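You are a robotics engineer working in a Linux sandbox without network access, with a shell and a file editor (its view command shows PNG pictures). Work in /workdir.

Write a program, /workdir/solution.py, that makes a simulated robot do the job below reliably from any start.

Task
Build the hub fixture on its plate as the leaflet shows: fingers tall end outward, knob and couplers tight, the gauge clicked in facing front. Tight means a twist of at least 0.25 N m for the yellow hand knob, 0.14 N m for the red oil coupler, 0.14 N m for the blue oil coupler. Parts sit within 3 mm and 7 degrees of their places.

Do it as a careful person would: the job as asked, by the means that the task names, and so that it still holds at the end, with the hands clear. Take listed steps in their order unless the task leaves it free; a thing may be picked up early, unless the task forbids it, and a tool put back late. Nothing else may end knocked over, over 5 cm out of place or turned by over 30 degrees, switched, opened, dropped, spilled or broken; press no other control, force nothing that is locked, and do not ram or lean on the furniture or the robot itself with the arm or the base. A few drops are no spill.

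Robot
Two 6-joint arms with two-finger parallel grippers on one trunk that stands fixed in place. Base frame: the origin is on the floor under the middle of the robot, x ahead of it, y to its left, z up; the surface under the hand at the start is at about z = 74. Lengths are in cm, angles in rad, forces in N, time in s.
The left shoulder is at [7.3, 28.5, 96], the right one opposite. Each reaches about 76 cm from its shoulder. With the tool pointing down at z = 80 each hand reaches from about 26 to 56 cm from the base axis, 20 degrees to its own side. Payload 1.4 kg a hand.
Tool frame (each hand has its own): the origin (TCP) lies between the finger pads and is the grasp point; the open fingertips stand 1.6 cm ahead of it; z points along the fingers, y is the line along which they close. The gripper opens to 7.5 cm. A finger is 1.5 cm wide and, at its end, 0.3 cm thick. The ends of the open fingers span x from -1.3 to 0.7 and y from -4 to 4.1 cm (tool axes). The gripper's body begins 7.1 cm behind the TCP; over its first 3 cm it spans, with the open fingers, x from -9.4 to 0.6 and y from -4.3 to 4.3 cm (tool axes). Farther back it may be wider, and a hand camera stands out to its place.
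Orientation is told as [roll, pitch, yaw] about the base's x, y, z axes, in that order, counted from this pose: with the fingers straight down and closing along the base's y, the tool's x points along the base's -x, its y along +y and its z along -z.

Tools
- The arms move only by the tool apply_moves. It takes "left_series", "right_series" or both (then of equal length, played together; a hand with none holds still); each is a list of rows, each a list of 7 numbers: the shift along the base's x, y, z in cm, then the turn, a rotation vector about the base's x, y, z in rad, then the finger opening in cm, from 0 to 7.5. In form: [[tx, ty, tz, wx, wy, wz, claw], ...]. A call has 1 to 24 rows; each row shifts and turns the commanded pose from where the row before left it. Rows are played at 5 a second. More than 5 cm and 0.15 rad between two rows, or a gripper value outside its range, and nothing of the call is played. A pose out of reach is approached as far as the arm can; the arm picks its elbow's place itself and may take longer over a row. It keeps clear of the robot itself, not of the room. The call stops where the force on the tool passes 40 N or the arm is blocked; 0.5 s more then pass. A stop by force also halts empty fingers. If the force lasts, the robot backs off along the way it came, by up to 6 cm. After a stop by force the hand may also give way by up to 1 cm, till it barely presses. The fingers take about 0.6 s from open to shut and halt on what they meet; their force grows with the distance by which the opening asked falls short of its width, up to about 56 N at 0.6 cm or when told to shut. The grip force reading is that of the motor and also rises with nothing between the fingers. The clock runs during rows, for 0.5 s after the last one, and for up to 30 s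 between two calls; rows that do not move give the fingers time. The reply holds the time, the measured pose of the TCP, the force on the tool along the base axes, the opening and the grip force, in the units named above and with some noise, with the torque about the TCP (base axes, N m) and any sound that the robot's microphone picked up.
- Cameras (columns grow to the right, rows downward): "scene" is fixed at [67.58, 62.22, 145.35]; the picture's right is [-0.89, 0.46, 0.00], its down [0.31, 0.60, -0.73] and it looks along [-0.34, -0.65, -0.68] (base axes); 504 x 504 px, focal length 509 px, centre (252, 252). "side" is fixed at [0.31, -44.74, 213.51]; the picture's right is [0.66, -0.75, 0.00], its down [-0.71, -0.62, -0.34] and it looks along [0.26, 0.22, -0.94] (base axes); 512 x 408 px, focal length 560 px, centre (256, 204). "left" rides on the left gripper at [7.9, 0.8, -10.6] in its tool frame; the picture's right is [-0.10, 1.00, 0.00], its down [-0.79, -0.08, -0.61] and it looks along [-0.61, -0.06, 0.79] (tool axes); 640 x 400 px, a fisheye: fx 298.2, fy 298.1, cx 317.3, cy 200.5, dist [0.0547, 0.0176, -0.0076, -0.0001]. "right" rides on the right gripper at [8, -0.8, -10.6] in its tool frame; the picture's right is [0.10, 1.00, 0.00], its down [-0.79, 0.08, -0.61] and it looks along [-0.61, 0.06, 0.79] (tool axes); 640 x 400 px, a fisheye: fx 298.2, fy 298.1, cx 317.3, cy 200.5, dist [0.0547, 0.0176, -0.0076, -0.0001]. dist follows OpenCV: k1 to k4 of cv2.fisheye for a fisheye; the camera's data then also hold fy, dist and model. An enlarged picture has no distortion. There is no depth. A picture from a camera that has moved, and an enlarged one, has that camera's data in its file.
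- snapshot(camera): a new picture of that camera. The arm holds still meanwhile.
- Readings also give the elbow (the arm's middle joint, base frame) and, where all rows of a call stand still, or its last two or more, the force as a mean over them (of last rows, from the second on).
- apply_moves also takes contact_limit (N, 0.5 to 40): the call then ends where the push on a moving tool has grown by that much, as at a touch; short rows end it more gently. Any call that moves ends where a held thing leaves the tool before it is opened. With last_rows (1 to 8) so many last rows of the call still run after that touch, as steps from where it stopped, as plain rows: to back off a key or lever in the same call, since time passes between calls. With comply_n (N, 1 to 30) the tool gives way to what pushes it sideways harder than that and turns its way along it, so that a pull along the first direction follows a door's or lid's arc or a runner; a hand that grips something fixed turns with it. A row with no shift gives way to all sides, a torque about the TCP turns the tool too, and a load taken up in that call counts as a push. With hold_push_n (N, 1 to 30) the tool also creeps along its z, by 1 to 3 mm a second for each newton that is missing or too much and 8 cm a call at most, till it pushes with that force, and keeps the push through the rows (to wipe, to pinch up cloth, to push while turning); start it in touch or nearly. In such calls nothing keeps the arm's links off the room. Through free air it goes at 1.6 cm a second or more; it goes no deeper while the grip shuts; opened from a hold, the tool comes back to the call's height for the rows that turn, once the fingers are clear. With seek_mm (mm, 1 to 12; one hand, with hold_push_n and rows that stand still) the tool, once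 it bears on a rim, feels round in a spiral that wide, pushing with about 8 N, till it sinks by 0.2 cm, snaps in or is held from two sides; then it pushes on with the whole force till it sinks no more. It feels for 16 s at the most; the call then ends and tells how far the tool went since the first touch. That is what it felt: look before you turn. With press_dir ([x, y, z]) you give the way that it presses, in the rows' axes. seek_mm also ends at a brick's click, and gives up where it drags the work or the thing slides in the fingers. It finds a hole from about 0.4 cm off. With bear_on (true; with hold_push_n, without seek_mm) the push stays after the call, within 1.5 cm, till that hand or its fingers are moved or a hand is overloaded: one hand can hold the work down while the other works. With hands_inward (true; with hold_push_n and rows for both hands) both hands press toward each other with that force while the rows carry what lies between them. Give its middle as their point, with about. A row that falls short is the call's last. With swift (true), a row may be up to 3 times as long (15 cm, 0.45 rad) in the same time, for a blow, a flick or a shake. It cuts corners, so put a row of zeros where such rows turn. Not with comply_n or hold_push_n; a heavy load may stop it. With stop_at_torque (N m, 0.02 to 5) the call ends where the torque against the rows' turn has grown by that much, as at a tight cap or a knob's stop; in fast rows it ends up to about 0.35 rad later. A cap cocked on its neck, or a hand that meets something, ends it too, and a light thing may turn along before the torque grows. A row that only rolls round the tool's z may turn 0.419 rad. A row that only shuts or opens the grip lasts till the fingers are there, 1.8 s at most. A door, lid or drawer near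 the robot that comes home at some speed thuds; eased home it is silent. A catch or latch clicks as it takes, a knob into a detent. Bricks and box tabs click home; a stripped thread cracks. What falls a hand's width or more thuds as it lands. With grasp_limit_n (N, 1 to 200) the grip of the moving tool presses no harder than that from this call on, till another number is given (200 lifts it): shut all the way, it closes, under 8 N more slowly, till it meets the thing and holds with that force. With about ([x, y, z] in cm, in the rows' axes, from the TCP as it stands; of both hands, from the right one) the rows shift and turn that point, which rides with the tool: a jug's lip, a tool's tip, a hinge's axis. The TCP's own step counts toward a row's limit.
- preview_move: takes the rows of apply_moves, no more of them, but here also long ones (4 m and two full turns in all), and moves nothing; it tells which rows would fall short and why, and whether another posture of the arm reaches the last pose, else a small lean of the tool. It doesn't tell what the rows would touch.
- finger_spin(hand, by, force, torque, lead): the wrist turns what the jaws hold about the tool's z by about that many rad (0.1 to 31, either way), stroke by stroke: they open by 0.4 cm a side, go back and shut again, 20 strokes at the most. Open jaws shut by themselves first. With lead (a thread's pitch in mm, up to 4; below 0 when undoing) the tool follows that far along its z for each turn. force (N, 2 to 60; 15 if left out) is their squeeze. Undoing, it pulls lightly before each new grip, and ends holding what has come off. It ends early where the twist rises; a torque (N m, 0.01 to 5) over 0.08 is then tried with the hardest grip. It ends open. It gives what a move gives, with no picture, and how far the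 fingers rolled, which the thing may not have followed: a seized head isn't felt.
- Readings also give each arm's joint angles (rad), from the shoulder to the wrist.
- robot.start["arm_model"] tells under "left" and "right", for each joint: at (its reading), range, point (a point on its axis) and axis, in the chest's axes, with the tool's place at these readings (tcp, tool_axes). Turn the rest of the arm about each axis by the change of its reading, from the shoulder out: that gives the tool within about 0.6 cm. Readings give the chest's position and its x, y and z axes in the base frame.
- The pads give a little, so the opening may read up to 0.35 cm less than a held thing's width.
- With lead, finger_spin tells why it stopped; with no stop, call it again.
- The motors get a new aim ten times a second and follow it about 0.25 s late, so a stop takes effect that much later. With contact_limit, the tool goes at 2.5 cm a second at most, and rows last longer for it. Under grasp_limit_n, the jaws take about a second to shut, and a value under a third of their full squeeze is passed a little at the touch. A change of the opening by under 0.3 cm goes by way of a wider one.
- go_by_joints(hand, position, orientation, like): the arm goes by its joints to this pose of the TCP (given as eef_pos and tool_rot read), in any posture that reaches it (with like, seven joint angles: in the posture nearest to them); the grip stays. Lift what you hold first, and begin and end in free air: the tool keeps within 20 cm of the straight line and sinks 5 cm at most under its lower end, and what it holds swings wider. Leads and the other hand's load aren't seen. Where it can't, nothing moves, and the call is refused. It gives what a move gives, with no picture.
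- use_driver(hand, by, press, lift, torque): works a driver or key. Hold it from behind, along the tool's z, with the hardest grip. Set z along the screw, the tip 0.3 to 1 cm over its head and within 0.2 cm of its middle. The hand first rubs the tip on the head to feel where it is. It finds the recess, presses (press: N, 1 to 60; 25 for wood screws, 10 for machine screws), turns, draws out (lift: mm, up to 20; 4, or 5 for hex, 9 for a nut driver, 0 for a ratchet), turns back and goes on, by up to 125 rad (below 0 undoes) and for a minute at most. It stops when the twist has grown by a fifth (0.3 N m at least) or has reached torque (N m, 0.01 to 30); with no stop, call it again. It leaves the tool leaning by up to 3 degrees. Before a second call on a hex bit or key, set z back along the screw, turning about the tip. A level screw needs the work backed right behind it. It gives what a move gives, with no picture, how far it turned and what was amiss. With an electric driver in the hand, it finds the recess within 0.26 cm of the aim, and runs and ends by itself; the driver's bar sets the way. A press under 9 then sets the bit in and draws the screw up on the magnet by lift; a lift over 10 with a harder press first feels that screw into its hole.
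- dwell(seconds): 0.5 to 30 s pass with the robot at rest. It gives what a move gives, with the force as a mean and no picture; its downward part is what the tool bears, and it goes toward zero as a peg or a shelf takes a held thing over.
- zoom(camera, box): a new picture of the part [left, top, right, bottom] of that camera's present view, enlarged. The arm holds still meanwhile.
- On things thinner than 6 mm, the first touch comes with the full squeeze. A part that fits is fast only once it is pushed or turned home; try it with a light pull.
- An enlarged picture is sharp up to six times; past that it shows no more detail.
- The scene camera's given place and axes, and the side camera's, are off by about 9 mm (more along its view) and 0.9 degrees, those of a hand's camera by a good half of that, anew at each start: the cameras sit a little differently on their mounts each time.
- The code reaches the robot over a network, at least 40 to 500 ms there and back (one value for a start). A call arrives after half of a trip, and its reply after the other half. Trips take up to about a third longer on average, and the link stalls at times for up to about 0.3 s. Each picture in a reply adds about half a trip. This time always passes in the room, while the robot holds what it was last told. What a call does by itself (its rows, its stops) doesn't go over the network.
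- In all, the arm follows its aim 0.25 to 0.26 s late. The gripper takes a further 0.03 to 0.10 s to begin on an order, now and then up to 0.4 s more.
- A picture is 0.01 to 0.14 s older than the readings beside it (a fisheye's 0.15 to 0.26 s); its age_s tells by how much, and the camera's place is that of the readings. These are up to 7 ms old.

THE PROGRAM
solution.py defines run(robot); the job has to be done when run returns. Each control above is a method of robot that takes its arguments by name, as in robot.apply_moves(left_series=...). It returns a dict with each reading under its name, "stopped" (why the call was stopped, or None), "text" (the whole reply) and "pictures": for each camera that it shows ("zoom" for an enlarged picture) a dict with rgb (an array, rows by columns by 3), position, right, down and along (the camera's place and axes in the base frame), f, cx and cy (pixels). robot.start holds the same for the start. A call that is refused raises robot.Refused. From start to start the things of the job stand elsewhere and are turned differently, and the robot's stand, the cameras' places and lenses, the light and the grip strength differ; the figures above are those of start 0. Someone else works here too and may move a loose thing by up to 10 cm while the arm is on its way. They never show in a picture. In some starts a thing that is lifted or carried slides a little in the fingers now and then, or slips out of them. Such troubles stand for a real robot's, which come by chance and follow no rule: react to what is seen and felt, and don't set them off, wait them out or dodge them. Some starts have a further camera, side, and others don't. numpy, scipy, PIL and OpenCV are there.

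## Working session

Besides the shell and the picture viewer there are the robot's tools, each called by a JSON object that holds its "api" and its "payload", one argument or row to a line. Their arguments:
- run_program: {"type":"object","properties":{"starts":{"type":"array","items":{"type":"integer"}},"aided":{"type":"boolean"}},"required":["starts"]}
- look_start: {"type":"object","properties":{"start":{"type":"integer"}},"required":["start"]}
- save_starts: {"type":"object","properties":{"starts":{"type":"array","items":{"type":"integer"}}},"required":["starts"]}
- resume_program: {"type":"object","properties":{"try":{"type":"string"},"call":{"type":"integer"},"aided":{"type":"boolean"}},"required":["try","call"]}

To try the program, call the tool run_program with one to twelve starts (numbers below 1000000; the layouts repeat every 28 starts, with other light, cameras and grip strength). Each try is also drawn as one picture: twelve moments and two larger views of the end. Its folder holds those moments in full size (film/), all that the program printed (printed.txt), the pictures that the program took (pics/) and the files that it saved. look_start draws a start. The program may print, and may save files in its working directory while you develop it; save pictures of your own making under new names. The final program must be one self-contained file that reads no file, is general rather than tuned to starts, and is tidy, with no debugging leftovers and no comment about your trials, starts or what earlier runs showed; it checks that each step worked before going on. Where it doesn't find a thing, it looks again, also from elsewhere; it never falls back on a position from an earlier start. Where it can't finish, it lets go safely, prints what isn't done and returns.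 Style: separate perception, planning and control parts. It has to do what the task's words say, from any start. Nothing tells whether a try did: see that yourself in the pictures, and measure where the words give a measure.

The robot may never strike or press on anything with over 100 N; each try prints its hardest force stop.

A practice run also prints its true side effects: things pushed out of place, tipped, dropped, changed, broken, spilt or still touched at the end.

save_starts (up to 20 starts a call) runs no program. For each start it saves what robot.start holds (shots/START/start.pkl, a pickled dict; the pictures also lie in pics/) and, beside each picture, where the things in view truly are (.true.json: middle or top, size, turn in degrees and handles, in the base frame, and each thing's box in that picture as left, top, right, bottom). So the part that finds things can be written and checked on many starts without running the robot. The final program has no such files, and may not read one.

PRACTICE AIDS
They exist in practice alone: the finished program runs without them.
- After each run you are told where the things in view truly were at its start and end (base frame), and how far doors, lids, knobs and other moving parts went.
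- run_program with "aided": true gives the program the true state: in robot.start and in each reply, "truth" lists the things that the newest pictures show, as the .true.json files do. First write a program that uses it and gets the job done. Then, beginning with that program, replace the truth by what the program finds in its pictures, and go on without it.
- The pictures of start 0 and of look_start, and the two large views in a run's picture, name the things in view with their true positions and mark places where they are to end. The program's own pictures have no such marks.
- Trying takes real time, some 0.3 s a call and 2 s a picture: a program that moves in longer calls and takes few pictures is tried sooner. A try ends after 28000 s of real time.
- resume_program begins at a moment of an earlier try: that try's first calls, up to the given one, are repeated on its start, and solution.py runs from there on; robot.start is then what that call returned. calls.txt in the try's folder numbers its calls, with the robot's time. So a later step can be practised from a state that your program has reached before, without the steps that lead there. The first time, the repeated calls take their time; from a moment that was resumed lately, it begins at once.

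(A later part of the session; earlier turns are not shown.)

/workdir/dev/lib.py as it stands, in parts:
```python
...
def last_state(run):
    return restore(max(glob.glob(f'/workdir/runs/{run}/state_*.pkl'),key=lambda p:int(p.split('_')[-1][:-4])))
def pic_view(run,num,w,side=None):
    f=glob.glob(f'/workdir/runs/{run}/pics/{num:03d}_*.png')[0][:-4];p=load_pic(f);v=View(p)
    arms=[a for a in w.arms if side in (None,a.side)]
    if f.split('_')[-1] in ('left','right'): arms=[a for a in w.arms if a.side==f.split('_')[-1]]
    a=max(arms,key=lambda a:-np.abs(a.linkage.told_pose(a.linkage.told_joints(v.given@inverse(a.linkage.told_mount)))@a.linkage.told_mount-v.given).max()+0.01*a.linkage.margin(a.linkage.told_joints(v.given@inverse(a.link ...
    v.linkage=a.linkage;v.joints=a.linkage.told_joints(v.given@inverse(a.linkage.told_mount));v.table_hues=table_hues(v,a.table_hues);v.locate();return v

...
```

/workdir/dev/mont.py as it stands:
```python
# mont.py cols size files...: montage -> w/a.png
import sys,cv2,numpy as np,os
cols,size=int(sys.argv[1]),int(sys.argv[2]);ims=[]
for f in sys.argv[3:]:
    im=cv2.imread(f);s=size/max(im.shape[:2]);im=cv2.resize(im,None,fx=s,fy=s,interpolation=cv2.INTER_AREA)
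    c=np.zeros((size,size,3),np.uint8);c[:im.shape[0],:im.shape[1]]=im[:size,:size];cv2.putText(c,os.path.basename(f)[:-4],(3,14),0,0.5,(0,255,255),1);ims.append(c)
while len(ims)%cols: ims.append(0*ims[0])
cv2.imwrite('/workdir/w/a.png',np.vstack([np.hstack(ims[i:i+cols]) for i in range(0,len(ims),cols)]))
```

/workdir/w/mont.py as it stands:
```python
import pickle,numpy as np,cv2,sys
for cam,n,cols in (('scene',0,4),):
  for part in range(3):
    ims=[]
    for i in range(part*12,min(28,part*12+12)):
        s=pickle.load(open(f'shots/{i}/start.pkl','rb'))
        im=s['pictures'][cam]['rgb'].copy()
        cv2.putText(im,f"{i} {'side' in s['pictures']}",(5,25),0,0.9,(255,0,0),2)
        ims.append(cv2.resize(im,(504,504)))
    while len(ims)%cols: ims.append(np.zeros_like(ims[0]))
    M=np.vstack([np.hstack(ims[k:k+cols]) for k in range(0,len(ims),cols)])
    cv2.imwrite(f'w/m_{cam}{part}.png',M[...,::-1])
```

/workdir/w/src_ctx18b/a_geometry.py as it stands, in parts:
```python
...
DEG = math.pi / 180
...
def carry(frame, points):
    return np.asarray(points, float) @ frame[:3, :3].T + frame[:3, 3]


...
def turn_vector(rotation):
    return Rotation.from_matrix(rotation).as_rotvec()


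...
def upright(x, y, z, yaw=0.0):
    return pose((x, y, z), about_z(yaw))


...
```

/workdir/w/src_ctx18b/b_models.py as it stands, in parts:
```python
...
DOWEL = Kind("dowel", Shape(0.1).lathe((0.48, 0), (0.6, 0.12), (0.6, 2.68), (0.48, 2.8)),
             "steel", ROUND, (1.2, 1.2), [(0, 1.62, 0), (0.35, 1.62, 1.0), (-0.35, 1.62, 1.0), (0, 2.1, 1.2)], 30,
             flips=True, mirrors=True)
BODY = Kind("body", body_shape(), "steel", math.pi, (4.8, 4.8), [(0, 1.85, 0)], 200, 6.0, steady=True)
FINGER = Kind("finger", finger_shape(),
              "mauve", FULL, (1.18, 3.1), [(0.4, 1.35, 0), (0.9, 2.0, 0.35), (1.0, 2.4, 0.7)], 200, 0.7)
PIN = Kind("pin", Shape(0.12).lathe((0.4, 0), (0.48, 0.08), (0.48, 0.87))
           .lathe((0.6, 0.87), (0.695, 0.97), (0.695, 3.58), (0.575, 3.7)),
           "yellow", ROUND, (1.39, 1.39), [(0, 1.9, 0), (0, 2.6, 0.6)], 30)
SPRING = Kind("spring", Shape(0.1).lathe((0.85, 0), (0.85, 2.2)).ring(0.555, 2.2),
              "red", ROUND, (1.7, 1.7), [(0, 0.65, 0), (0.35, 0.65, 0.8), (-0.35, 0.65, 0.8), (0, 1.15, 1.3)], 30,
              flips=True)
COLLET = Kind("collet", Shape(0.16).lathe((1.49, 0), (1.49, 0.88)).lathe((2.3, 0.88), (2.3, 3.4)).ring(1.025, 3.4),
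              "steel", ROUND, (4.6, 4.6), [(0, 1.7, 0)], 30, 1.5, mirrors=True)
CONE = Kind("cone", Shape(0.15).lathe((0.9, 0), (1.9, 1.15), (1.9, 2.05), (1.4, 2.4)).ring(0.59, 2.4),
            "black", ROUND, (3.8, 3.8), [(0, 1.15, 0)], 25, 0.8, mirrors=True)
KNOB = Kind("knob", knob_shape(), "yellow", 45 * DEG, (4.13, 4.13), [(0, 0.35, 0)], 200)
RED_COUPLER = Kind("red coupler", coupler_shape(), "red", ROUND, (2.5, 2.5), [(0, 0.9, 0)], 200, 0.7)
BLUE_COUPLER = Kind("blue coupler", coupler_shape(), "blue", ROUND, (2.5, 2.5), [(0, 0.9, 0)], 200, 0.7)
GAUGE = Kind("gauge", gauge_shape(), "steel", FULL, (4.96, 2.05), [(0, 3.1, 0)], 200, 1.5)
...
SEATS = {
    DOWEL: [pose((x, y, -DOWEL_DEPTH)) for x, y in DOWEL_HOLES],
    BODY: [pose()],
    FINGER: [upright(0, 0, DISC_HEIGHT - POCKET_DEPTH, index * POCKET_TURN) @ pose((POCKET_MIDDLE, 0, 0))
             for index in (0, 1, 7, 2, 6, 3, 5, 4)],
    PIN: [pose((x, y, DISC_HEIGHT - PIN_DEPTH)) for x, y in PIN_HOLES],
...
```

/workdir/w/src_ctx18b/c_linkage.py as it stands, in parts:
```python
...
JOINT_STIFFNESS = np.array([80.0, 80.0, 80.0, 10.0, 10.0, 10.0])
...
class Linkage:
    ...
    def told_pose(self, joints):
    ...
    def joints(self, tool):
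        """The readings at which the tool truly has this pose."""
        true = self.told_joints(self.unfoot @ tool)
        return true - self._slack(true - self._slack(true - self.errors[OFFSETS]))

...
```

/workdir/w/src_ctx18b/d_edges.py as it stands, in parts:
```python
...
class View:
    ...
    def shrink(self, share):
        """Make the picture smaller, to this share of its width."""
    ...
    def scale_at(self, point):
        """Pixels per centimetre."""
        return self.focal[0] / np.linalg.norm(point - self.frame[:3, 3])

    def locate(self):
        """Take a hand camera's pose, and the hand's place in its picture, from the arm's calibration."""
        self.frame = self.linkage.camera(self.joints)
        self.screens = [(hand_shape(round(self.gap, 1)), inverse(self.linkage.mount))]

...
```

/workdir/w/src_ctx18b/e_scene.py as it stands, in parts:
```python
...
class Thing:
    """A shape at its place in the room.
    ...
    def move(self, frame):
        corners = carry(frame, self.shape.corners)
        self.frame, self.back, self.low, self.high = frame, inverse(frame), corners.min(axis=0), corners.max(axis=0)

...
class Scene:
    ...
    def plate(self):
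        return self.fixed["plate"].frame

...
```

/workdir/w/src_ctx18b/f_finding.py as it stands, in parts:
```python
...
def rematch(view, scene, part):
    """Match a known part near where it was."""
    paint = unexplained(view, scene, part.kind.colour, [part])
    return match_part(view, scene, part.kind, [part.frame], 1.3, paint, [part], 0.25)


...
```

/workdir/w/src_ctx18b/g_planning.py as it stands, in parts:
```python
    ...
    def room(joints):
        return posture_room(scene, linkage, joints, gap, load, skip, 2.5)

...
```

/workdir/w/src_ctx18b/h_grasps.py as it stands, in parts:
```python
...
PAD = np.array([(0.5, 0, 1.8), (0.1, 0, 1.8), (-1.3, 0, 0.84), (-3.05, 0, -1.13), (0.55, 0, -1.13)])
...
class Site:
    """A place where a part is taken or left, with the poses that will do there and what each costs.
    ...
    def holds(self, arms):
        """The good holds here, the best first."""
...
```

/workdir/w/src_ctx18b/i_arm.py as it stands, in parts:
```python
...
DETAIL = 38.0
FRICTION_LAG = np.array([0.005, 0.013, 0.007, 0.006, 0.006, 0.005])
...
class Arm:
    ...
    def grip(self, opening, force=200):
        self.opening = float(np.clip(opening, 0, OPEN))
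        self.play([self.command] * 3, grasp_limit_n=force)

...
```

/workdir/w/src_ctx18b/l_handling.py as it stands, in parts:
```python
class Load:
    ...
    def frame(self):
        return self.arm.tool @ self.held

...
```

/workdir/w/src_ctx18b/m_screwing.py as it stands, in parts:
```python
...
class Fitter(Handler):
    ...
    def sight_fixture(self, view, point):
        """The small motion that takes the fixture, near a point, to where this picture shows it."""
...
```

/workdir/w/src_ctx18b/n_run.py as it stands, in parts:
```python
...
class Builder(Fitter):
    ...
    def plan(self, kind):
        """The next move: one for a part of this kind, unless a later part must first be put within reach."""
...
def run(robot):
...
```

View /workdir/w/a.png

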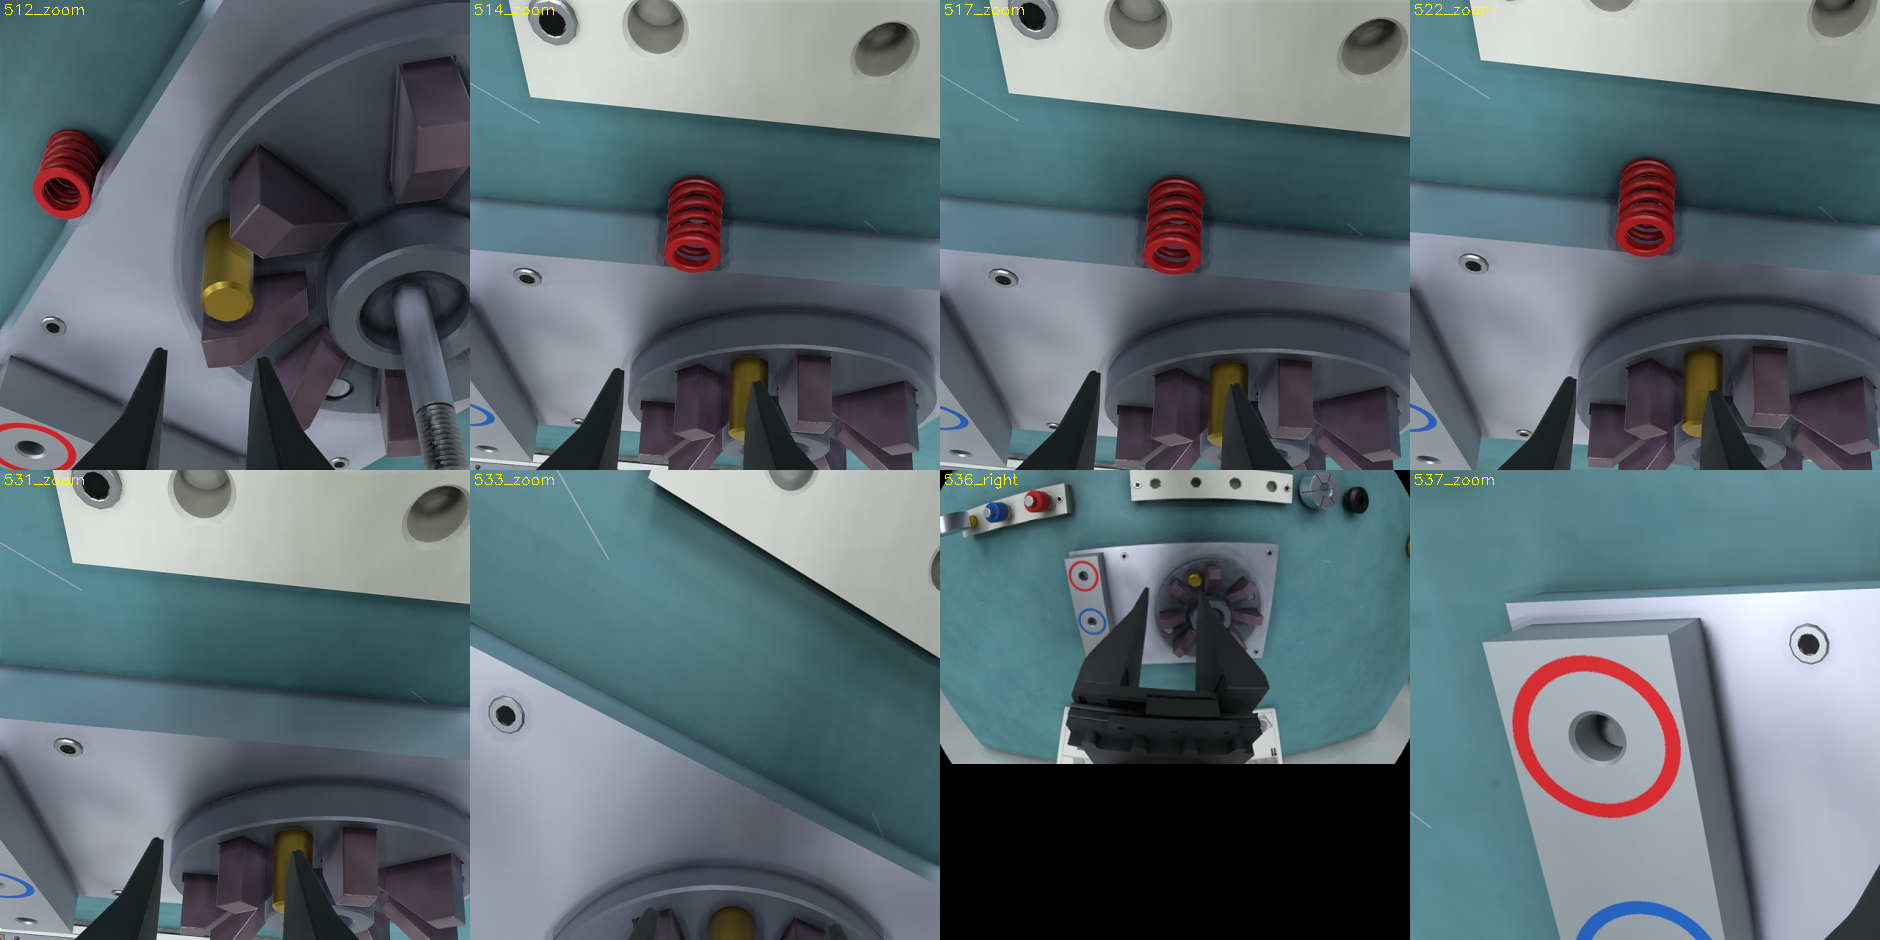

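{"api": "save_starts", "payload": {
  "starts": [212]
}}

```text
shots/212: start.pkl, pics/000_scene.true.json, pics/000_right.true.json, pics/000_left.true.json, pics/000_side.true.json
```

```bash
cd /workdir && timeout 280 python dev/replay.py 064_start212 212 2>&1 | tail -2 | cut -c1-900; sed -n 1,94p src/h_grasps.py; sed -n 150,215p src/h_grasps.py; grep -n "def posture_cost" -B2 -A22 src/g_planning.py; sed -n 1,105p src/c_linkage.py
```

```text
next picture /workdir/runs/064_start212/pics/089_right
[('red coupler', [32.9, -40.4, 77.4], 0), ('blue coupler', [33.0, -46.5, 77.4], 0), ('gauge', [33.0, -52.6, 78.7], 0), ('cone', [31.8, 0.9, 75.2], 0), ('body', [56.4, 4.9, 75.6], 0), ('collet', [31.6, -6.4, 75.7], 0), ('dowel', [64.4, -28.8, 75.4], 0), ('knob', [36.6, 18.8, 74.9], 0), ('pin', [25.1, -12.6, 75.9], 0)]
# =============================================================================
# Planning: how to hold a part on its way
# =============================================================================

PAD = np.array([(0.5, 0, 1.8), (0.1, 0, 1.8), (-1.3, 0, 0.84), (-3.05, 0, -1.13), (0.55, 0, -1.13)])
TILTS = np.array([-38, -34, -28, -20, -10, 0, 8, 16, 24, 29, 32, 35, 38, 42, 46, 50, 55, 61]) * DEG
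HOVER = 5.5
SHORT_END = (0, 0.72, 2.5)
EARLY = 0.4

Grip = collections.namedtuple("Grip", "tool across cost")
Hold = collections.namedtuple("Hold", "arm grip site frame opening cost")
Move = collections.namedtuple("Move", "cost take leave")
Drag = collections.namedtuple("Drag", "arm tool way")
NO_MOVE = Move(np.inf, None, None)


def by_cost(entry):
    return entry.cost


def pad_on(point, yaw, tilt):
    """The tool pose at which the lower end of the pads has the height of the point and lies around it."""
    frame = tool_pose((0, 0, 0), 0, tilt)
    x, _, z = carry(frame, PAD).T
    level = z.min() + 0.6
    crossings = [x[a] + (x[b] - x[a]) * (level - z[a]) / (z[b] - z[a])
                 for a, b in zip(range(5), (1, 2, 3, 4, 0)) if (z[a] < level) != (z[b] < level)]
    return upright(*point, yaw) @ shifted(frame, (-np.mean(crossings), 0, -z.min()))


def stands(frame):
    return frame[2, 2] > 0.9


def standing_grips(kind):
    """The ways to take a part that stands, as tool poses in the part's own frame."""
    step = {ROUND: FULL, FULL: 90 * DEG, math.pi: 15 * DEG}.get(kind.period, kind.period)
    for index, yaw in enumerate(np.arange(0, kind.period or 1, step)):
        across = index % 2 if kind.period == FULL else 0
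        purchases = [SHORT_END] if kind is FINGER and across else kind.purchases
        for (x, z, cost), tilt in itertools.product(purchases, TILTS):
            yield Grip(pad_on((x, 0, z), yaw, tilt), across, cost)


def fallen_grips(kind, frame):
    """The ways to take a part that lies or leans in this pose, each judged by how much of its sides the pads cover."""
    ground = carry(frame, kind.shape.corners)[:, 2].min()
    for across, sign in itertools.product((0, 1) if kind.period == FULL else (0,), (1, -1)):
        way, face = sign * frame[:3, :3] @ CLOSINGS[across], carry(frame, kind.face(across))
        yaw, middle = math.atan2(-way[0], way[1]), face.mean(axis=0)
        depth = max(-1.0, ground + 0.17 - middle[2])
        for shift, tilt in itertools.product(np.arange(-5, 6) * 0.35, TILTS) if abs(way[2]) < 0.75 else ():
            tool = pose(middle, about_z(yaw) @ about_x(math.asin(way[2]))) @ pad_on((shift, 0, depth), 0, tilt)
            spots = carry(inverse(tool), face)
            inside = (np.cross(np.roll(PAD, 1, axis=0) - PAD, spots[:, None] - PAD)[..., 1] > 0).all(axis=1)
            covered = min(1.0, inside.sum() / min(len(face), 140))
            if covered > 0.33:
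                yield Grip(inverse(frame) @ tool, across, 1.5 * (1 - covered))


def grips(kind, frame):
    return standing_grips(kind) if stands(frame) else fallen_grips(kind, frame)


def posture_cost(linkage, tool, least=0.04):
    """How ill a pose suits the arm; infinite if a joint comes nearer to its end than the least margin."""
    joints = linkage.joints(tool)
    margin = linkage.margin(joints)
    if margin < least:
        return np.inf
    stretch = 3 * max(0, 1.0 - joints[2]) + 10 * max(0, linkage.straightest - joints[2])
    return 4 * max(0, 0.25 - margin) + stretch + 0.15 * abs(joints[5]) + 0.3 * abs(joints[4] - 1.57)


class Site:
    """A place where a part is taken or left, with the poses that will do there and what each costs.

    A finger may be taken a little askew. Light parts may be let go early, to slide the last bit into their seats.
    A bold hand may seem to brush its neighbours, and may tip a slim part sideways as it takes it.
    """

    def __init__(self, scene, kind, frame, part=None, seat=False, bold=False):
        self.scene, self.kind, self.frame, self.part, self.seat = scene, kind, frame, part, seat
        self.leeway = (0.15 if seat else 0.3) if bold else 0.03
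        self.rise, self.care = (max(4, RIMS[kind][0] + 2.5), 1.0) if seat else (max(HOVER, scene.spitted(frame)), 0.3)
        self.skip = [part] + [other for other in scene.loose(kind)
                              if not part and np.linalg.norm((other.frame - frame)[:3, 3]) < 2.5]
        self.screwed = seat and kind in TIGHT
        step = 15 * DEG if self.screwed else kind.period or 15 * DEG
        spins = np.arange(0, FULL, step) if abs(frame[2, 2]) > 0.9 else [0]
        self.variants = [(frame @ upright(0, 0, 0, spin), 0.0) for spin in spins]
        if kind.flips and not stands(frame):
            self.variants.append((frame @ pose(2 * kind.middle, about_y(math.pi)), 0.0))
            cost += 0.4 * posture_cost(linkage, swung)
            if cost < np.inf and posture_room(self.scene, linkage, linkage.joints(swung), width + 1.7,
                                              skip=self.skip, enough=0.1) < 0:
                return np.inf
        return cost

    def holds(self, arms):
        """The good holds here, the best first."""
        holds, limit = [], np.inf
        for grip, arm in itertools.product(sorted(grips(self.kind, self.frame), key=by_cost), arms):
            hold = self.hold(arm, grip, limit)
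            if hold:
                holds.append(hold)
                limit = min(limit, hold.cost + (3.5 if stands(self.frame) else 6))
        return sorted(holds, key=by_cost)

    def room(self, linkage, tool, opening):
        """The room that the hand has on its way down to this pose."""
        room, way = 0.25, self.way(tool)
        for height in (0, 1.2, 2.5, 4, 5.5, 8, 10, 12):
            if height <= self.rise and room > -self.leeway:
                room = posture_room(self.scene, linkage, linkage.joints(shifted(tool, height * way)), opening,
                                    skip=self.skip, enough=room)
        return room


def best_pair(holds, site, limit=np.inf):
    """The cheapest move that joins one of the holds with the same grip at another site."""
    best = NO_MOVE
    for hold in holds:
        other = site.hold(hold.arm, hold.grip, limit - hold.cost)
        if other:
            limit = hold.cost + other.cost
            best = Move(limit, hold, other) if hold.site.part else Move(limit, other, hold)
    return best


def free_spots(scene, part):
    """Places on the table, well away from everything, where the part could stand for a while."""
    grid = np.stack(np.meshgrid(np.arange(-20, 12, 2.0), np.arange(-56, 46, 2.0)), axis=-1).reshape(-1, 2)
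    spots = carry(scene.plate, np.c_[grid, np.full(len(grid), -PLATE_THICKNESS)])
    room = np.full(len(spots), 9.0)
    for thing in scene.things([part]):
        room = np.minimum(room, np.linalg.norm(np.maximum(0, np.maximum(thing.low - spots, spots - thing.high))[:, :2],
                                               axis=1))
    room -= part.kind.radius
    usable = (room > 1.3) & scene.on_table(spots, part.kind.radius + 2.5)
    return spots[usable], room[usable]


def handy_spots(scene, part, arms, near, count):
    """A few free spots near a point, apart from each other and new to the part, that suit these arms."""
    spots, room = free_spots(scene, part)
    unease = 0.6 * np.maximum(0, 4.5 - room) + 0.02 * np.linalg.norm(spots - near, axis=1)
    for landing in part.landings:
        unease += 0.8 * (np.linalg.norm((spots - landing)[:, :2], axis=1) < 7)
    for arm in arms:
        unease += 0.1 * np.abs(np.linalg.norm((spots - arm.linkage.shoulder)[:, :2], axis=1) - 40)
    for _ in range(min(count, len(spots))):
        spot = spots[unease.argmin()]
        unease[np.linalg.norm(spots - spot, axis=1) < 5] += 2
        yield spot


def plan_relay(takes, leaves, limit):
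    """A move to a spot on the table from which a standing part can go on well; its cost is that of both moves."""
# =============================================================================
# The arm's linkage, and what its readings leave out
# =============================================================================

TOOL_DOWN = np.diag([-1.0, 1.0, -1.0])
UPPER_ARM, FOREARM, FOREARM_BEND = 26.4, math.hypot(24.5, 6), math.atan2(6, 24.5)
WRIST_LINK, WRIST_TO_TCP = 7.42, np.array([4.4, 0.0, 16.61])
JOINT_LOW = np.array([-2.0, -1.53, FOREARM_BEND + 0.25, -1.535, 0.04, -2.059])
JOINT_HIGH = np.array([2.2, 2.05, 2.9, 1.535, 3.10, 2.059])
JOINT_STIFFNESS = np.array([80.0, 80.0, 80.0, 10.0, 10.0, 10.0])
JOINT_MIDDLE = np.array([0.03, 0.55, 1.63, 0.96, 1.57, 0.05])

OFFSETS, GAINS, PLAY, FOOT, MOUNT = slice(0, 6), slice(6, 12), slice(12, 14), slice(14, 20), slice(20, 26)
ERROR_SPREAD = np.r_[0.015, 0.01, 0.015, 0.06, 0.04, 0.05, [0.008] * 6, 0.003, 0.003,
                     0.2, 0.2, 0.2, 0.005, 0.008, 0.001, 0.5, 0.5, 0.7, [0.008] * 3]
UNEXPLAINED = np.array([0.05] * 3 + [0.002] * 3)


class Linkage:
    """Maps joint readings to the pose that the robot tells, and to the pose that the tool truly has.

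    However crooked the wrist is, the readings are trimmed so that the TCP is about right in the middle of its range.
    The more they are trimmed, the less straight the elbow may be for them to be trusted.
    """

    def __init__(self, side, told_mount):
        self.mirror = 1.0 if side == "right" else -1.0
        self.shoulder = np.array([6.0, -30.0 * self.mirror, 96.0])
        self.told_mount = told_mount
        self.mount_information, self.mount_seen = np.zeros((6, 6)), np.zeros(6)
        self.adopt(np.zeros(len(ERROR_SPREAD)))

    def adopt(self, errors):
        self.errors = errors
        self.mount = self.told_mount @ twist(errors[MOUNT])
        self.trim = (self.told_pose(JOINT_MIDDLE) - self.told_pose(JOINT_MIDDLE + errors[OFFSETS]))[:3, 3]
        self.foot = turned(pose(self.trim + errors[FOOT][:3]), turn(errors[FOOT][3:]),
                           self.told_pose(JOINT_MIDDLE)[:3, 3])
        self.unfoot = inverse(self.foot)
        self.straightest = FOREARM_BEND + 0.42 * math.sqrt(np.linalg.norm(self.trim) if self.trim.any() else 2.4)

    def told_pose(self, joints):
        upper, fore, link = joints[1], joints[1] + joints[2] - FOREARM_BEND, joints[1:4].sum()
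        out = 2 + UPPER_ARM * math.sin(upper) + FOREARM * math.sin(fore) + WRIST_LINK * math.sin(link)
        up = UPPER_ARM * math.cos(upper) + FOREARM * math.cos(fore) + WRIST_LINK * math.cos(link)
        heading = about_z(self.mirror * joints[0])
        rotation = (heading @ about_y(link - math.pi) @ about_x(self.mirror * (math.pi / 2 - joints[4]))
                    @ about_z(-self.mirror * joints[5]) @ TOOL_DOWN)
        return pose(self.shoulder + heading @ (out, 0, up) + rotation @ WRIST_TO_TCP, rotation)

    def told_joints(self, tool):
        """The joints for a told pose; an arm that is too short comes out stretched."""
        x, y, z = tool[:3, 3] - tool[:3, :3] @ WRIST_TO_TCP - self.shoulder
        heading = math.atan2(y, x)
        wrist = about_z(-heading) @ tool[:3, :3] @ TOOL_DOWN
        pitch, roll = math.atan2(wrist[0, 2], wrist[2, 2]), math.asin(min(1, max(-1, -wrist[1, 2])))
        out, up = math.hypot(x, y) - 2 + WRIST_LINK * math.sin(pitch), z + WRIST_LINK * math.cos(pitch)
        fold = (out * out + up * up - UPPER_ARM ** 2 - FOREARM ** 2) / (2 * UPPER_ARM * FOREARM)
        fold = math.acos(min(1, max(-1, fold)))
        upper = math.atan2(out, up) - math.atan2(FOREARM * math.sin(fold), UPPER_ARM + FOREARM * math.cos(fold))
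        elbow = fold + FOREARM_BEND
        return np.array([self.mirror * heading, upper, elbow, pitch + math.pi - upper - elbow,
                         math.pi / 2 - self.mirror * roll, -self.mirror * math.atan2(wrist[1, 0], wrist[1, 1])])

    def limbs(self, joints):
        """Middles of balls of about 5 cm radius that hold the forearm and the wrist."""
        upper, fore, link = (np.array([math.sin(angle), 0, math.cos(angle)])
                             for angle in (joints[1], joints[1] + joints[2] - FOREARM_BEND, joints[1:4].sum()))
        balls = [UPPER_ARM * upper + share / 3 * FOREARM * fore for share in range(4)]
        balls += [balls[3] + WRIST_LINK * link + back * np.array([-link[2], 0, link[0]]) for back in (0, 5)]
        return self.shoulder + (np.array(balls) + (2, 0, 0)) @ about_z(self.mirror * joints[0]).T

    def give(self, joints, point, force):
        """How far the joint commands must lead for a point of the tool to exert a force (N)."""
        here = carry(self.told_pose(joints), point)
        levers = np.array([carry(self.told_pose(joints + step), point) - here for step in 1e-4 * np.eye(6)]) / 1e-2
        return levers @ force / JOINT_STIFFNESS

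    def _slack(self, joints):
        """How far each joint truly stands from its reading; the wrist's play follows the hand's weight."""
        pitch, roll = joints[1:4].sum() - math.pi, joints[4] - math.pi / 2
        loads = np.array([math.sin(pitch), math.sin(roll) * math.cos(pitch)])
        slack = self.errors[OFFSETS] + self.errors[GAINS] * (joints - JOINT_MIDDLE)
        slack[3:5] += self.errors[PLAY] * np.tanh(loads / 0.05)
        return slack

    def tool(self, joints):
        return self.foot @ self.told_pose(joints + self._slack(joints))

    def camera(self, joints):
        return self.tool(joints) @ self.mount

    def joints(self, tool):
        """The readings at which the tool truly has this pose."""
        true = self.told_joints(self.unfoot @ tool)
        return true - self._slack(true - self._slack(true - self.errors[OFFSETS]))

    def margin(self, joints):
        """How far the nearest joint is from its end. The trim brings the wrist's pitch nearer to it than it reads."""
        upper = about_z(self.mirror * joints[0]) @ (math.sin(joints[1]), 0, math.cos(joints[1]))
        pitch = joints[3] + self.trim @ upper / (FOREARM * max(0.25, math.sin(joints[2] - FOREARM_BEND)))
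        return min((joints - JOINT_LOW).min(), (JOINT_HIGH - joints).min(), JOINT_HIGH[3] - pitch)


class Sighting:
```

```bash
cd /workdir/w && cat > s1.py <<'E'
exec(open('../dev/lib.py').read())
def log(*a): pass
b=last_state('r064_start212');sc=b.scene;run='064_start212'
keep=[p for p in sc.parts if p.kind in (RED_COUPLER,BLUE_COUPLER,GAUGE,CONE,COLLET,KNOB)]
sc.parts=keep
for kind in (DOWEL,BODY,FINGER,PIN):
    for seat in sc.plate@SEATS[kind]:
        t=Thing(kind.shape,seat,kind);t.fitted=True;sc.parts.append(t)
s=Thing(SPRING.shape,upright(38.1,-25.6,74,0),SPRING);sc.parts.append(s)
arm=b.arms[0];L=arm.linkage
def jac(j):
    t=L.told_pose(j)
    return np.array([np.r_[(L.told_pose(j+d)-t)[:3,3]/100,turn_vector(L.told_pose(j+d)[:3,:3]@t[:3,:3].T)]/1e-5 for d in 1e-5*np.eye(6)]).T
print('plate',sc.plate[:3,3])
for n in (514,517,522):
    v=pic_view(run,n,b,'right');v.gap=3.5;v.locate()
    if v.scale_at(s.middle)>DETAIL: v.shrink(DETAIL/v.scale_at(s.middle))
    m=rematch(v,sc,s);t=L.tool(v.joints);d=b.sight_fixture(v,s.middle)
    print(n,m.score,m.seen[:3,3],'tool',t[:3,3],math.acos(-t[2,2])/DEG,v.joints,'fixture shift',carry(d,s.middle)-s.middle)
    s.move(m.frame)
    mv=b.plan(SPRING);h=mv.take;tool=h.frame@h.grip.tool;j=L.joints(tool)
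    print('  plan',mv.cost,h.cost,h.site.leeway,h.opening,mv.leave.site.seat,'tilt',math.acos(-tool[2,2])/DEG,'room',h.site.room(L,tool,h.opening),j,carry(tool,PAD)[:2])
    J=jac(j);Ji=np.linalg.inv(J.T)
    print('  friction force',np.abs(Ji[:3]*FRICTION_LAG*JOINT_STIFFNESS).sum(1),'stiff N/cm',1/np.linalg.eigvalsh(J[:3]@np.diag(1/JOINT_STIFFNESS)@J[:3].T)/100)
print(SPRING.purchases,SPRING.force)
for h in Site(sc,SPRING,s.frame,part=s).holds(b.arms)[:14]:
    tool=h.frame@h.grip.tool;print(h.arm.side,round(h.cost,2),round(math.acos(-tool[2,2])/DEG),tool[:3,2].round(2),carry(tool,PAD)[:,2].min().round(2),round(h.site.room(h.arm.linkage,tool,h.opening),2))
E
timeout 280 python s1.py; sed -n 215,300p ../src/h_grasps.py | grep -n "def plan_move" -A32; grep -n "def hand_skin" -A22 ../src/*.py | cut -d- -f3-; grep -n "def posture_room" -A16 ../src/g_planning.py
```

```text
plate [ 47.521 -20.826  76.   ]
514 0.93356645 [ 38.448 -25.713  73.722] tool [ 37.266 -25.651  81.818] 35.088498924974445 [ 0.19   0.054  2.563 -0.115  1.702  0.161] fixture shift [ 0.038 -0.121 -0.068]
  plan 4.073535488530327 1.6398040560872311 0.03 3.5 True tilt 35.05823480483369 room 0.09938650118863429 [ 0.187  0.3    2.616 -0.414  1.699  0.151] [[ 38.082 -25.713  74.65 ]
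 [ 38.409 -25.713  74.879]]
  friction force [5.222 2.822 5.733] stiff N/cm [26.947  2.368  0.977]
517 0.92517006 [ 38.406 -25.717  73.79 ] tool [ 37.412 -25.705  81.781] 34.788097401981794 [ 0.188  0.063  2.553 -0.109  1.7    0.152] fixture shift [ 0.015 -0.124 -0.016]
  plan 4.06816168562772 1.6344302531846244 0.03 3.5 True tilt 35.11484253095498 room 0.10103360322597305 [ 0.188  0.299  2.619 -0.417  1.699  0.151] [[ 38.039 -25.717  74.649]
 [ 38.366 -25.717  74.879]]
  friction force [5.221 2.827 5.753] stiff N/cm [27.11   2.37   0.977]
522 0.9469919 [ 38.362 -25.693  73.766] tool [ 37.734 -25.544  82.529] 32.16889559775866 [0.181 0.069 2.481 0.001 1.681 0.152] fixture shift [ 0.018 -0.115 -0.068]
  plan 3.9444948315124484 1.510763399069353 0.03 3.5 True tilt 35.173906584988934 room 0.13234653054795736 [ 0.189  0.298  2.622 -0.419  1.7    0.152] [[ 37.995 -25.693  74.649]
 [ 38.322 -25.693  74.879]]
  friction force [5.22  2.835 5.772] stiff N/cm [27.267  2.372  0.977]
[(0, 0.65, 0), (0.35, 0.65, 0.8), (-0.35, 0.65, 0.8), (0, 1.15, 1.3)] 30
right 1.51 35 [ 0.58  0.   -0.82] 74.65 0.13
right 1.52 38 [ 0.62  0.   -0.79] 74.65 0.17
right 1.63 32 [ 0.53  0.   -0.85] 74.65 0.1
right 1.7 42 [ 0.67  0.   -0.74] 74.65 0.22
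right 1.75 29 [ 0.49  0.   -0.87] 74.65 0.06
right 1.92 24 [ 0.41  0.   -0.91] 74.65 0.01
right 2.0 46 [ 0.72  0.   -0.69] 74.65 0.25
right 2.24 46 [ 0.72  0.   -0.69] 74.65 -0.03
right 2.25 35 [ 0.58  0.   -0.82] 75.15 0.07
right 2.3 38 [ 0.62  0.   -0.79] 75.15 0.08
right 2.36 32 [ 0.53  0.   -0.85] 75.15 0.04
right 2.37 50 [ 0.77  0.   -0.64] 74.65 0.25
right 2.48 29 [ 0.49  0.   -0.87] 75.15 0.0
right 2.51 50 [ 0.77  0.   -0.64] 74.65 -0.0
52:def plan_move(arms, parts, target, bold):
53-    """The best move of one of the parts to the target, or to the table first if that serves better."""
54-    sources = [Site(target.scene, part.kind, part.frame, part=part, bold=bold) for part in parts]
55-    leaves, best = target.holds(arms), NO_MOVE
56-    for source in sources:
57-        best = min(best, best_pair(leaves, source, best.cost) if stands(source.frame) else NO_MOVE, key=by_cost)
58-    for source in sorted(sources, key=lambda source: not stands(source.frame)) if leaves else ():
59-        if best.cost < leaves[0].cost + (1.5 if best.take and best.leave.site.seat else 2.5):
60-            break
61-        takes = source.holds(arms)
62-        if takes and stands(source.frame):
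63-            best = min(best, plan_relay(takes, leaves, best.cost - 0.8), key=by_cost)
64-        elif takes and not best.take:
65-            best = plan_righting(takes, np.inf)
66-            best = min(best, best_pair(takes, target, best.cost + leaves[0].cost - 1), key=by_cost)
67-    return best
68-
69-
70-def plan_rescue(arms, scene, part):
71-    """A move to a handier spot for a part that the grown fixture would hem in, or else no move."""
72-    def best_holds(scene, bold):
73-        return Site(scene, part.kind, part.frame, part=part, bold=bold).holds(arms)
74-
75-    if (not stands(part.frame) or np.linalg.norm((part.frame - scene.plate)[:2, 3]) > 17
76-            or best_holds(scene.grown(part.kind), False)):
77-        return NO_MOVE
78-    takes = best_holds(scene, False) or best_holds(scene, True)
79-    leaves = Site(scene, part.kind, scene.open_seats(part.kind)[-1], seat=True).holds(arms)
80-    return plan_relay(takes, leaves, np.inf) if takes and leaves else NO_MOVE
81-
82-
83-def drag_ways(arms, scene, part, spots):
84-    """The level shifts that a part is free to make, first those that end in the open, handy and away from the spots."""
../src/b_models.py:44:def hand_skin(gap):
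    """Points on the hand and its camera, and the room that each of them should keep."""
    side = [(8.75, -9.8), (10.3, -11.8), (8.45, -13.2), (6.95, -11.2)]
    camera = Shape(1.0).prism(*([(x, y, z) for x, z in side] for y in (-2.1, 2.1)))
    camera.box(-1.5, 7.5, -1.3, 1.3, -12.4, -11.2)
    points = np.vstack([solid.skin(0.35 if solid.corners[:, 2].min() > -3 else 0.8)
                        for solid in hand_shape(gap).solids + camera.solids])
    if gap <= 1.5:
        points = np.vstack([points, points[np.abs(points[:, 1] - gap / 2) < 0.01] * (1, 0, 1)])
    return points, np.interp(np.linalg.norm(points, axis=1), (2.5, 7, 14), (0.1, 0.3, 0.7))


def plate_shape():
    """The origin is the foot of the stud, x points away from the robot."""
    shape = Shape(0.4).box(-8.5, 8.5, -17, 9, -PLATE_THICKNESS, 0).box(-8, 8, -16.5, -12.5, 0, MANIFOLD_HEIGHT)
    shape.lathe((0.493, 0), (0.493, STUD_HEIGHT), rims=False).ring(0.395, STUD_HEIGHT)
    for x, y in DOWEL_HOLES:
        shape.ring(0.64, 0, upright(x, y, 0))
    for x, y in itertools.product((-7.3, 7.3), (-10, 7.8)):
        shape.ring(0.215, 0.125, upright(x, y, 0))
    for name, (x, y) in PORTS.items():
        for radius in (0.51,) if name == "gauge" else (0.52, 1.5, 1.82):
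            shape.ring(radius, MANIFOLD_HEIGHT, upright(x, y, 0))
15:def posture_room(scene, linkage, joints, gap, load=None, skip=(), enough=2.0):
16-    """The room that is left around the arm, the hand and its load (points in the tool frame).
17-
18-    The robot also keeps a margin to its own stand, and goes by its readings for that.
19-    """
20-    tool = linkage.tool(joints)
21-    points, wanted = hand_skin(round(gap * 2 + 0.49) / 2)
22-    room = scene.room((tool[:3, :3] @ points.T + tool[:3, 3:]).T, wanted, skip, enough)
23-    if tool[0, 3] < STAND_EDGE + 18:
24-        told = linkage.told_pose(joints)
25-        room = STAND.room(told[:3, :3] @ points.T + told[:3, 3:], np.full(len(points), SELF_MARGIN), room)
26-    if load is not None:
27-        room = scene.room(carry(tool, load), np.zeros(len(load)), skip, room)
28-    limbs = linkage.limbs(joints)
29-    return scene.room(limbs, np.full(len(limbs), 5.0), skip, room)
30-
31-
```

```bash
cd /workdir && rm -rf runs/r064_*; python - <<'E'
import glob,os,subprocess
fs=[]
for s in (205,206,213,215):
    p=sorted(glob.glob(f'runs/064_start{s}/pics/*.png'),key=lambda f:int(os.path.basename(f).split('_')[0]))
    full=[i for i,f in enumerate(p) if not f.endswith('zoom.png')]
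    ev=[i for k,i in enumerate(full) if k and i-full[k-1]>9]
    print(s,[os.path.basename(p[i]) for i in ev])
    for i in ev[:2 if s==205 else 1]: fs+=p[i-5:i+3]
subprocess.run(['python','dev/mont.py','8','240',*fs])
E
```

```text
205 ['430_right.png']
206 ['374_right.png', '518_left.png']
213 ['405_right.png', '480_right.png', '533_right.png']
215 ['239_right.png', '999_right.png', '1065_right.png', '1150_right.png', '1275_right.png']
```

View /workdir/w/a.png

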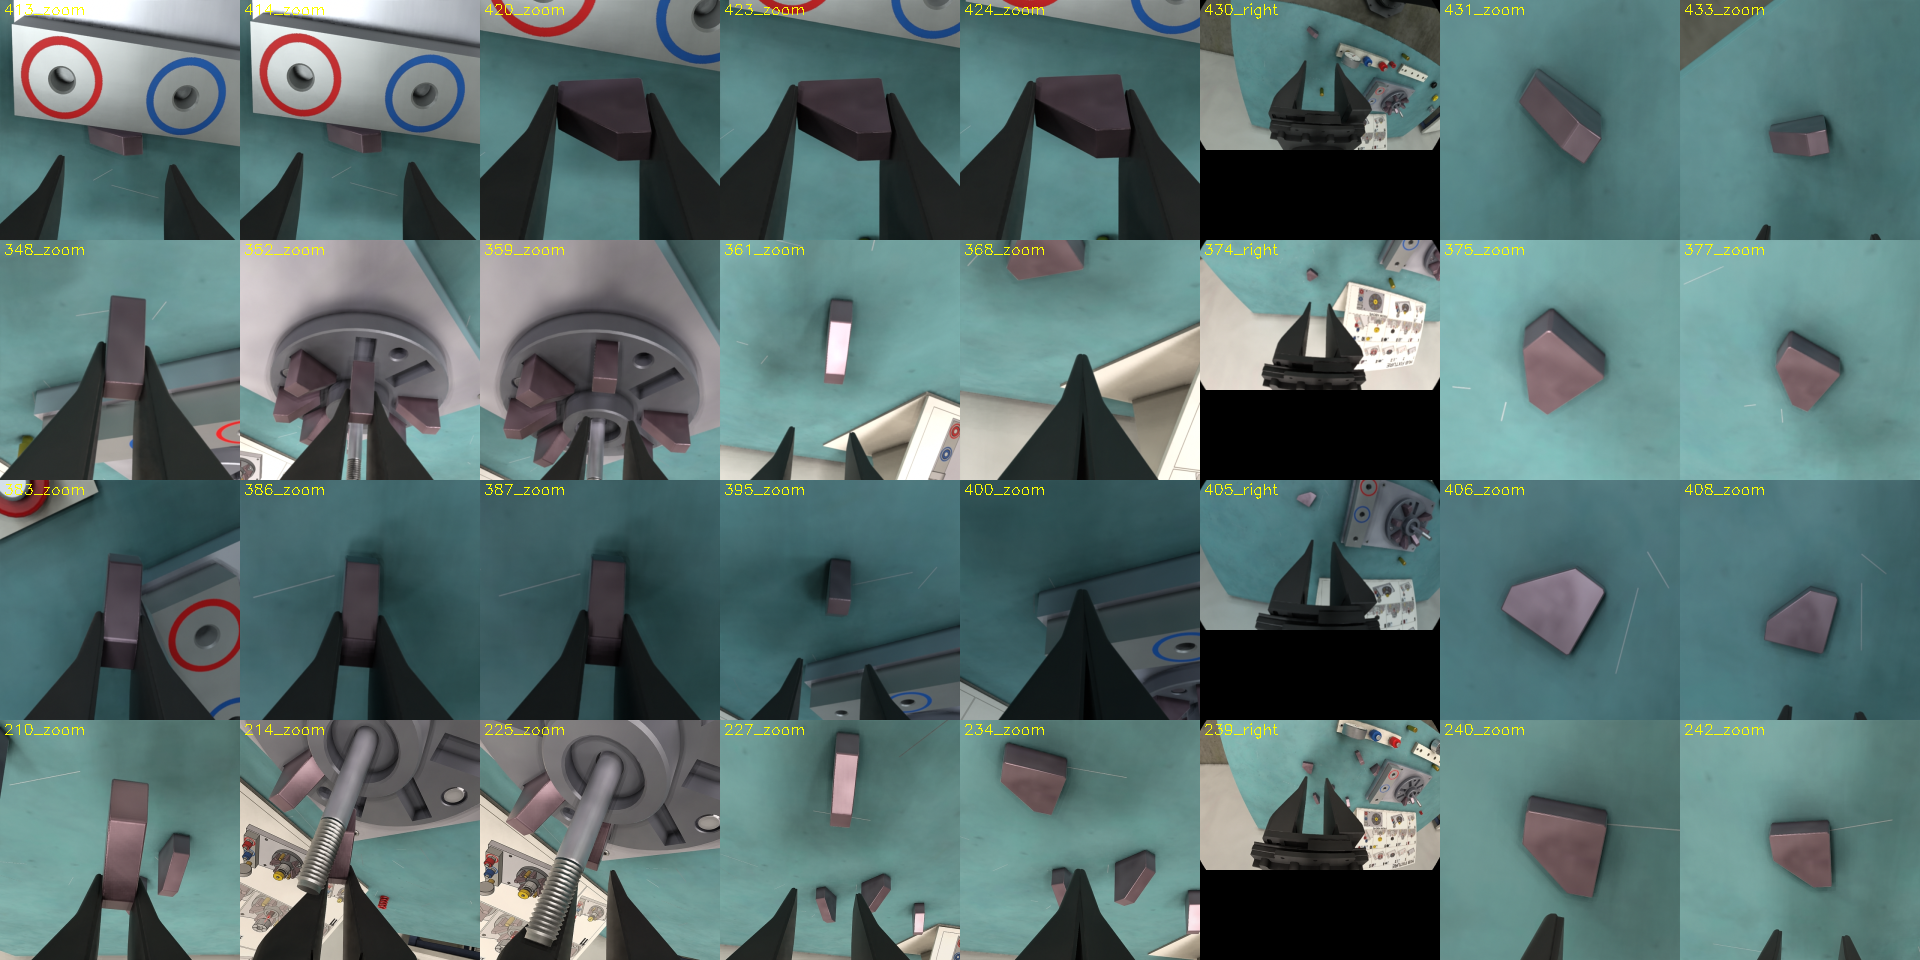

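```bash
cd /workdir && python - <<'E'
import glob,os,subprocess
p=sorted(glob.glob(f'runs/064_start215/pics/*.png'),key=lambda f:int(os.path.basename(f).split('_')[0]))
fs=[f for f in p if 985<=int(os.path.basename(f).split('_')[0])<=1215]
print(len(fs))
subprocess.run(['python','dev/mont.py','11','175',*fs[:88]])
E
```

```text
79
```

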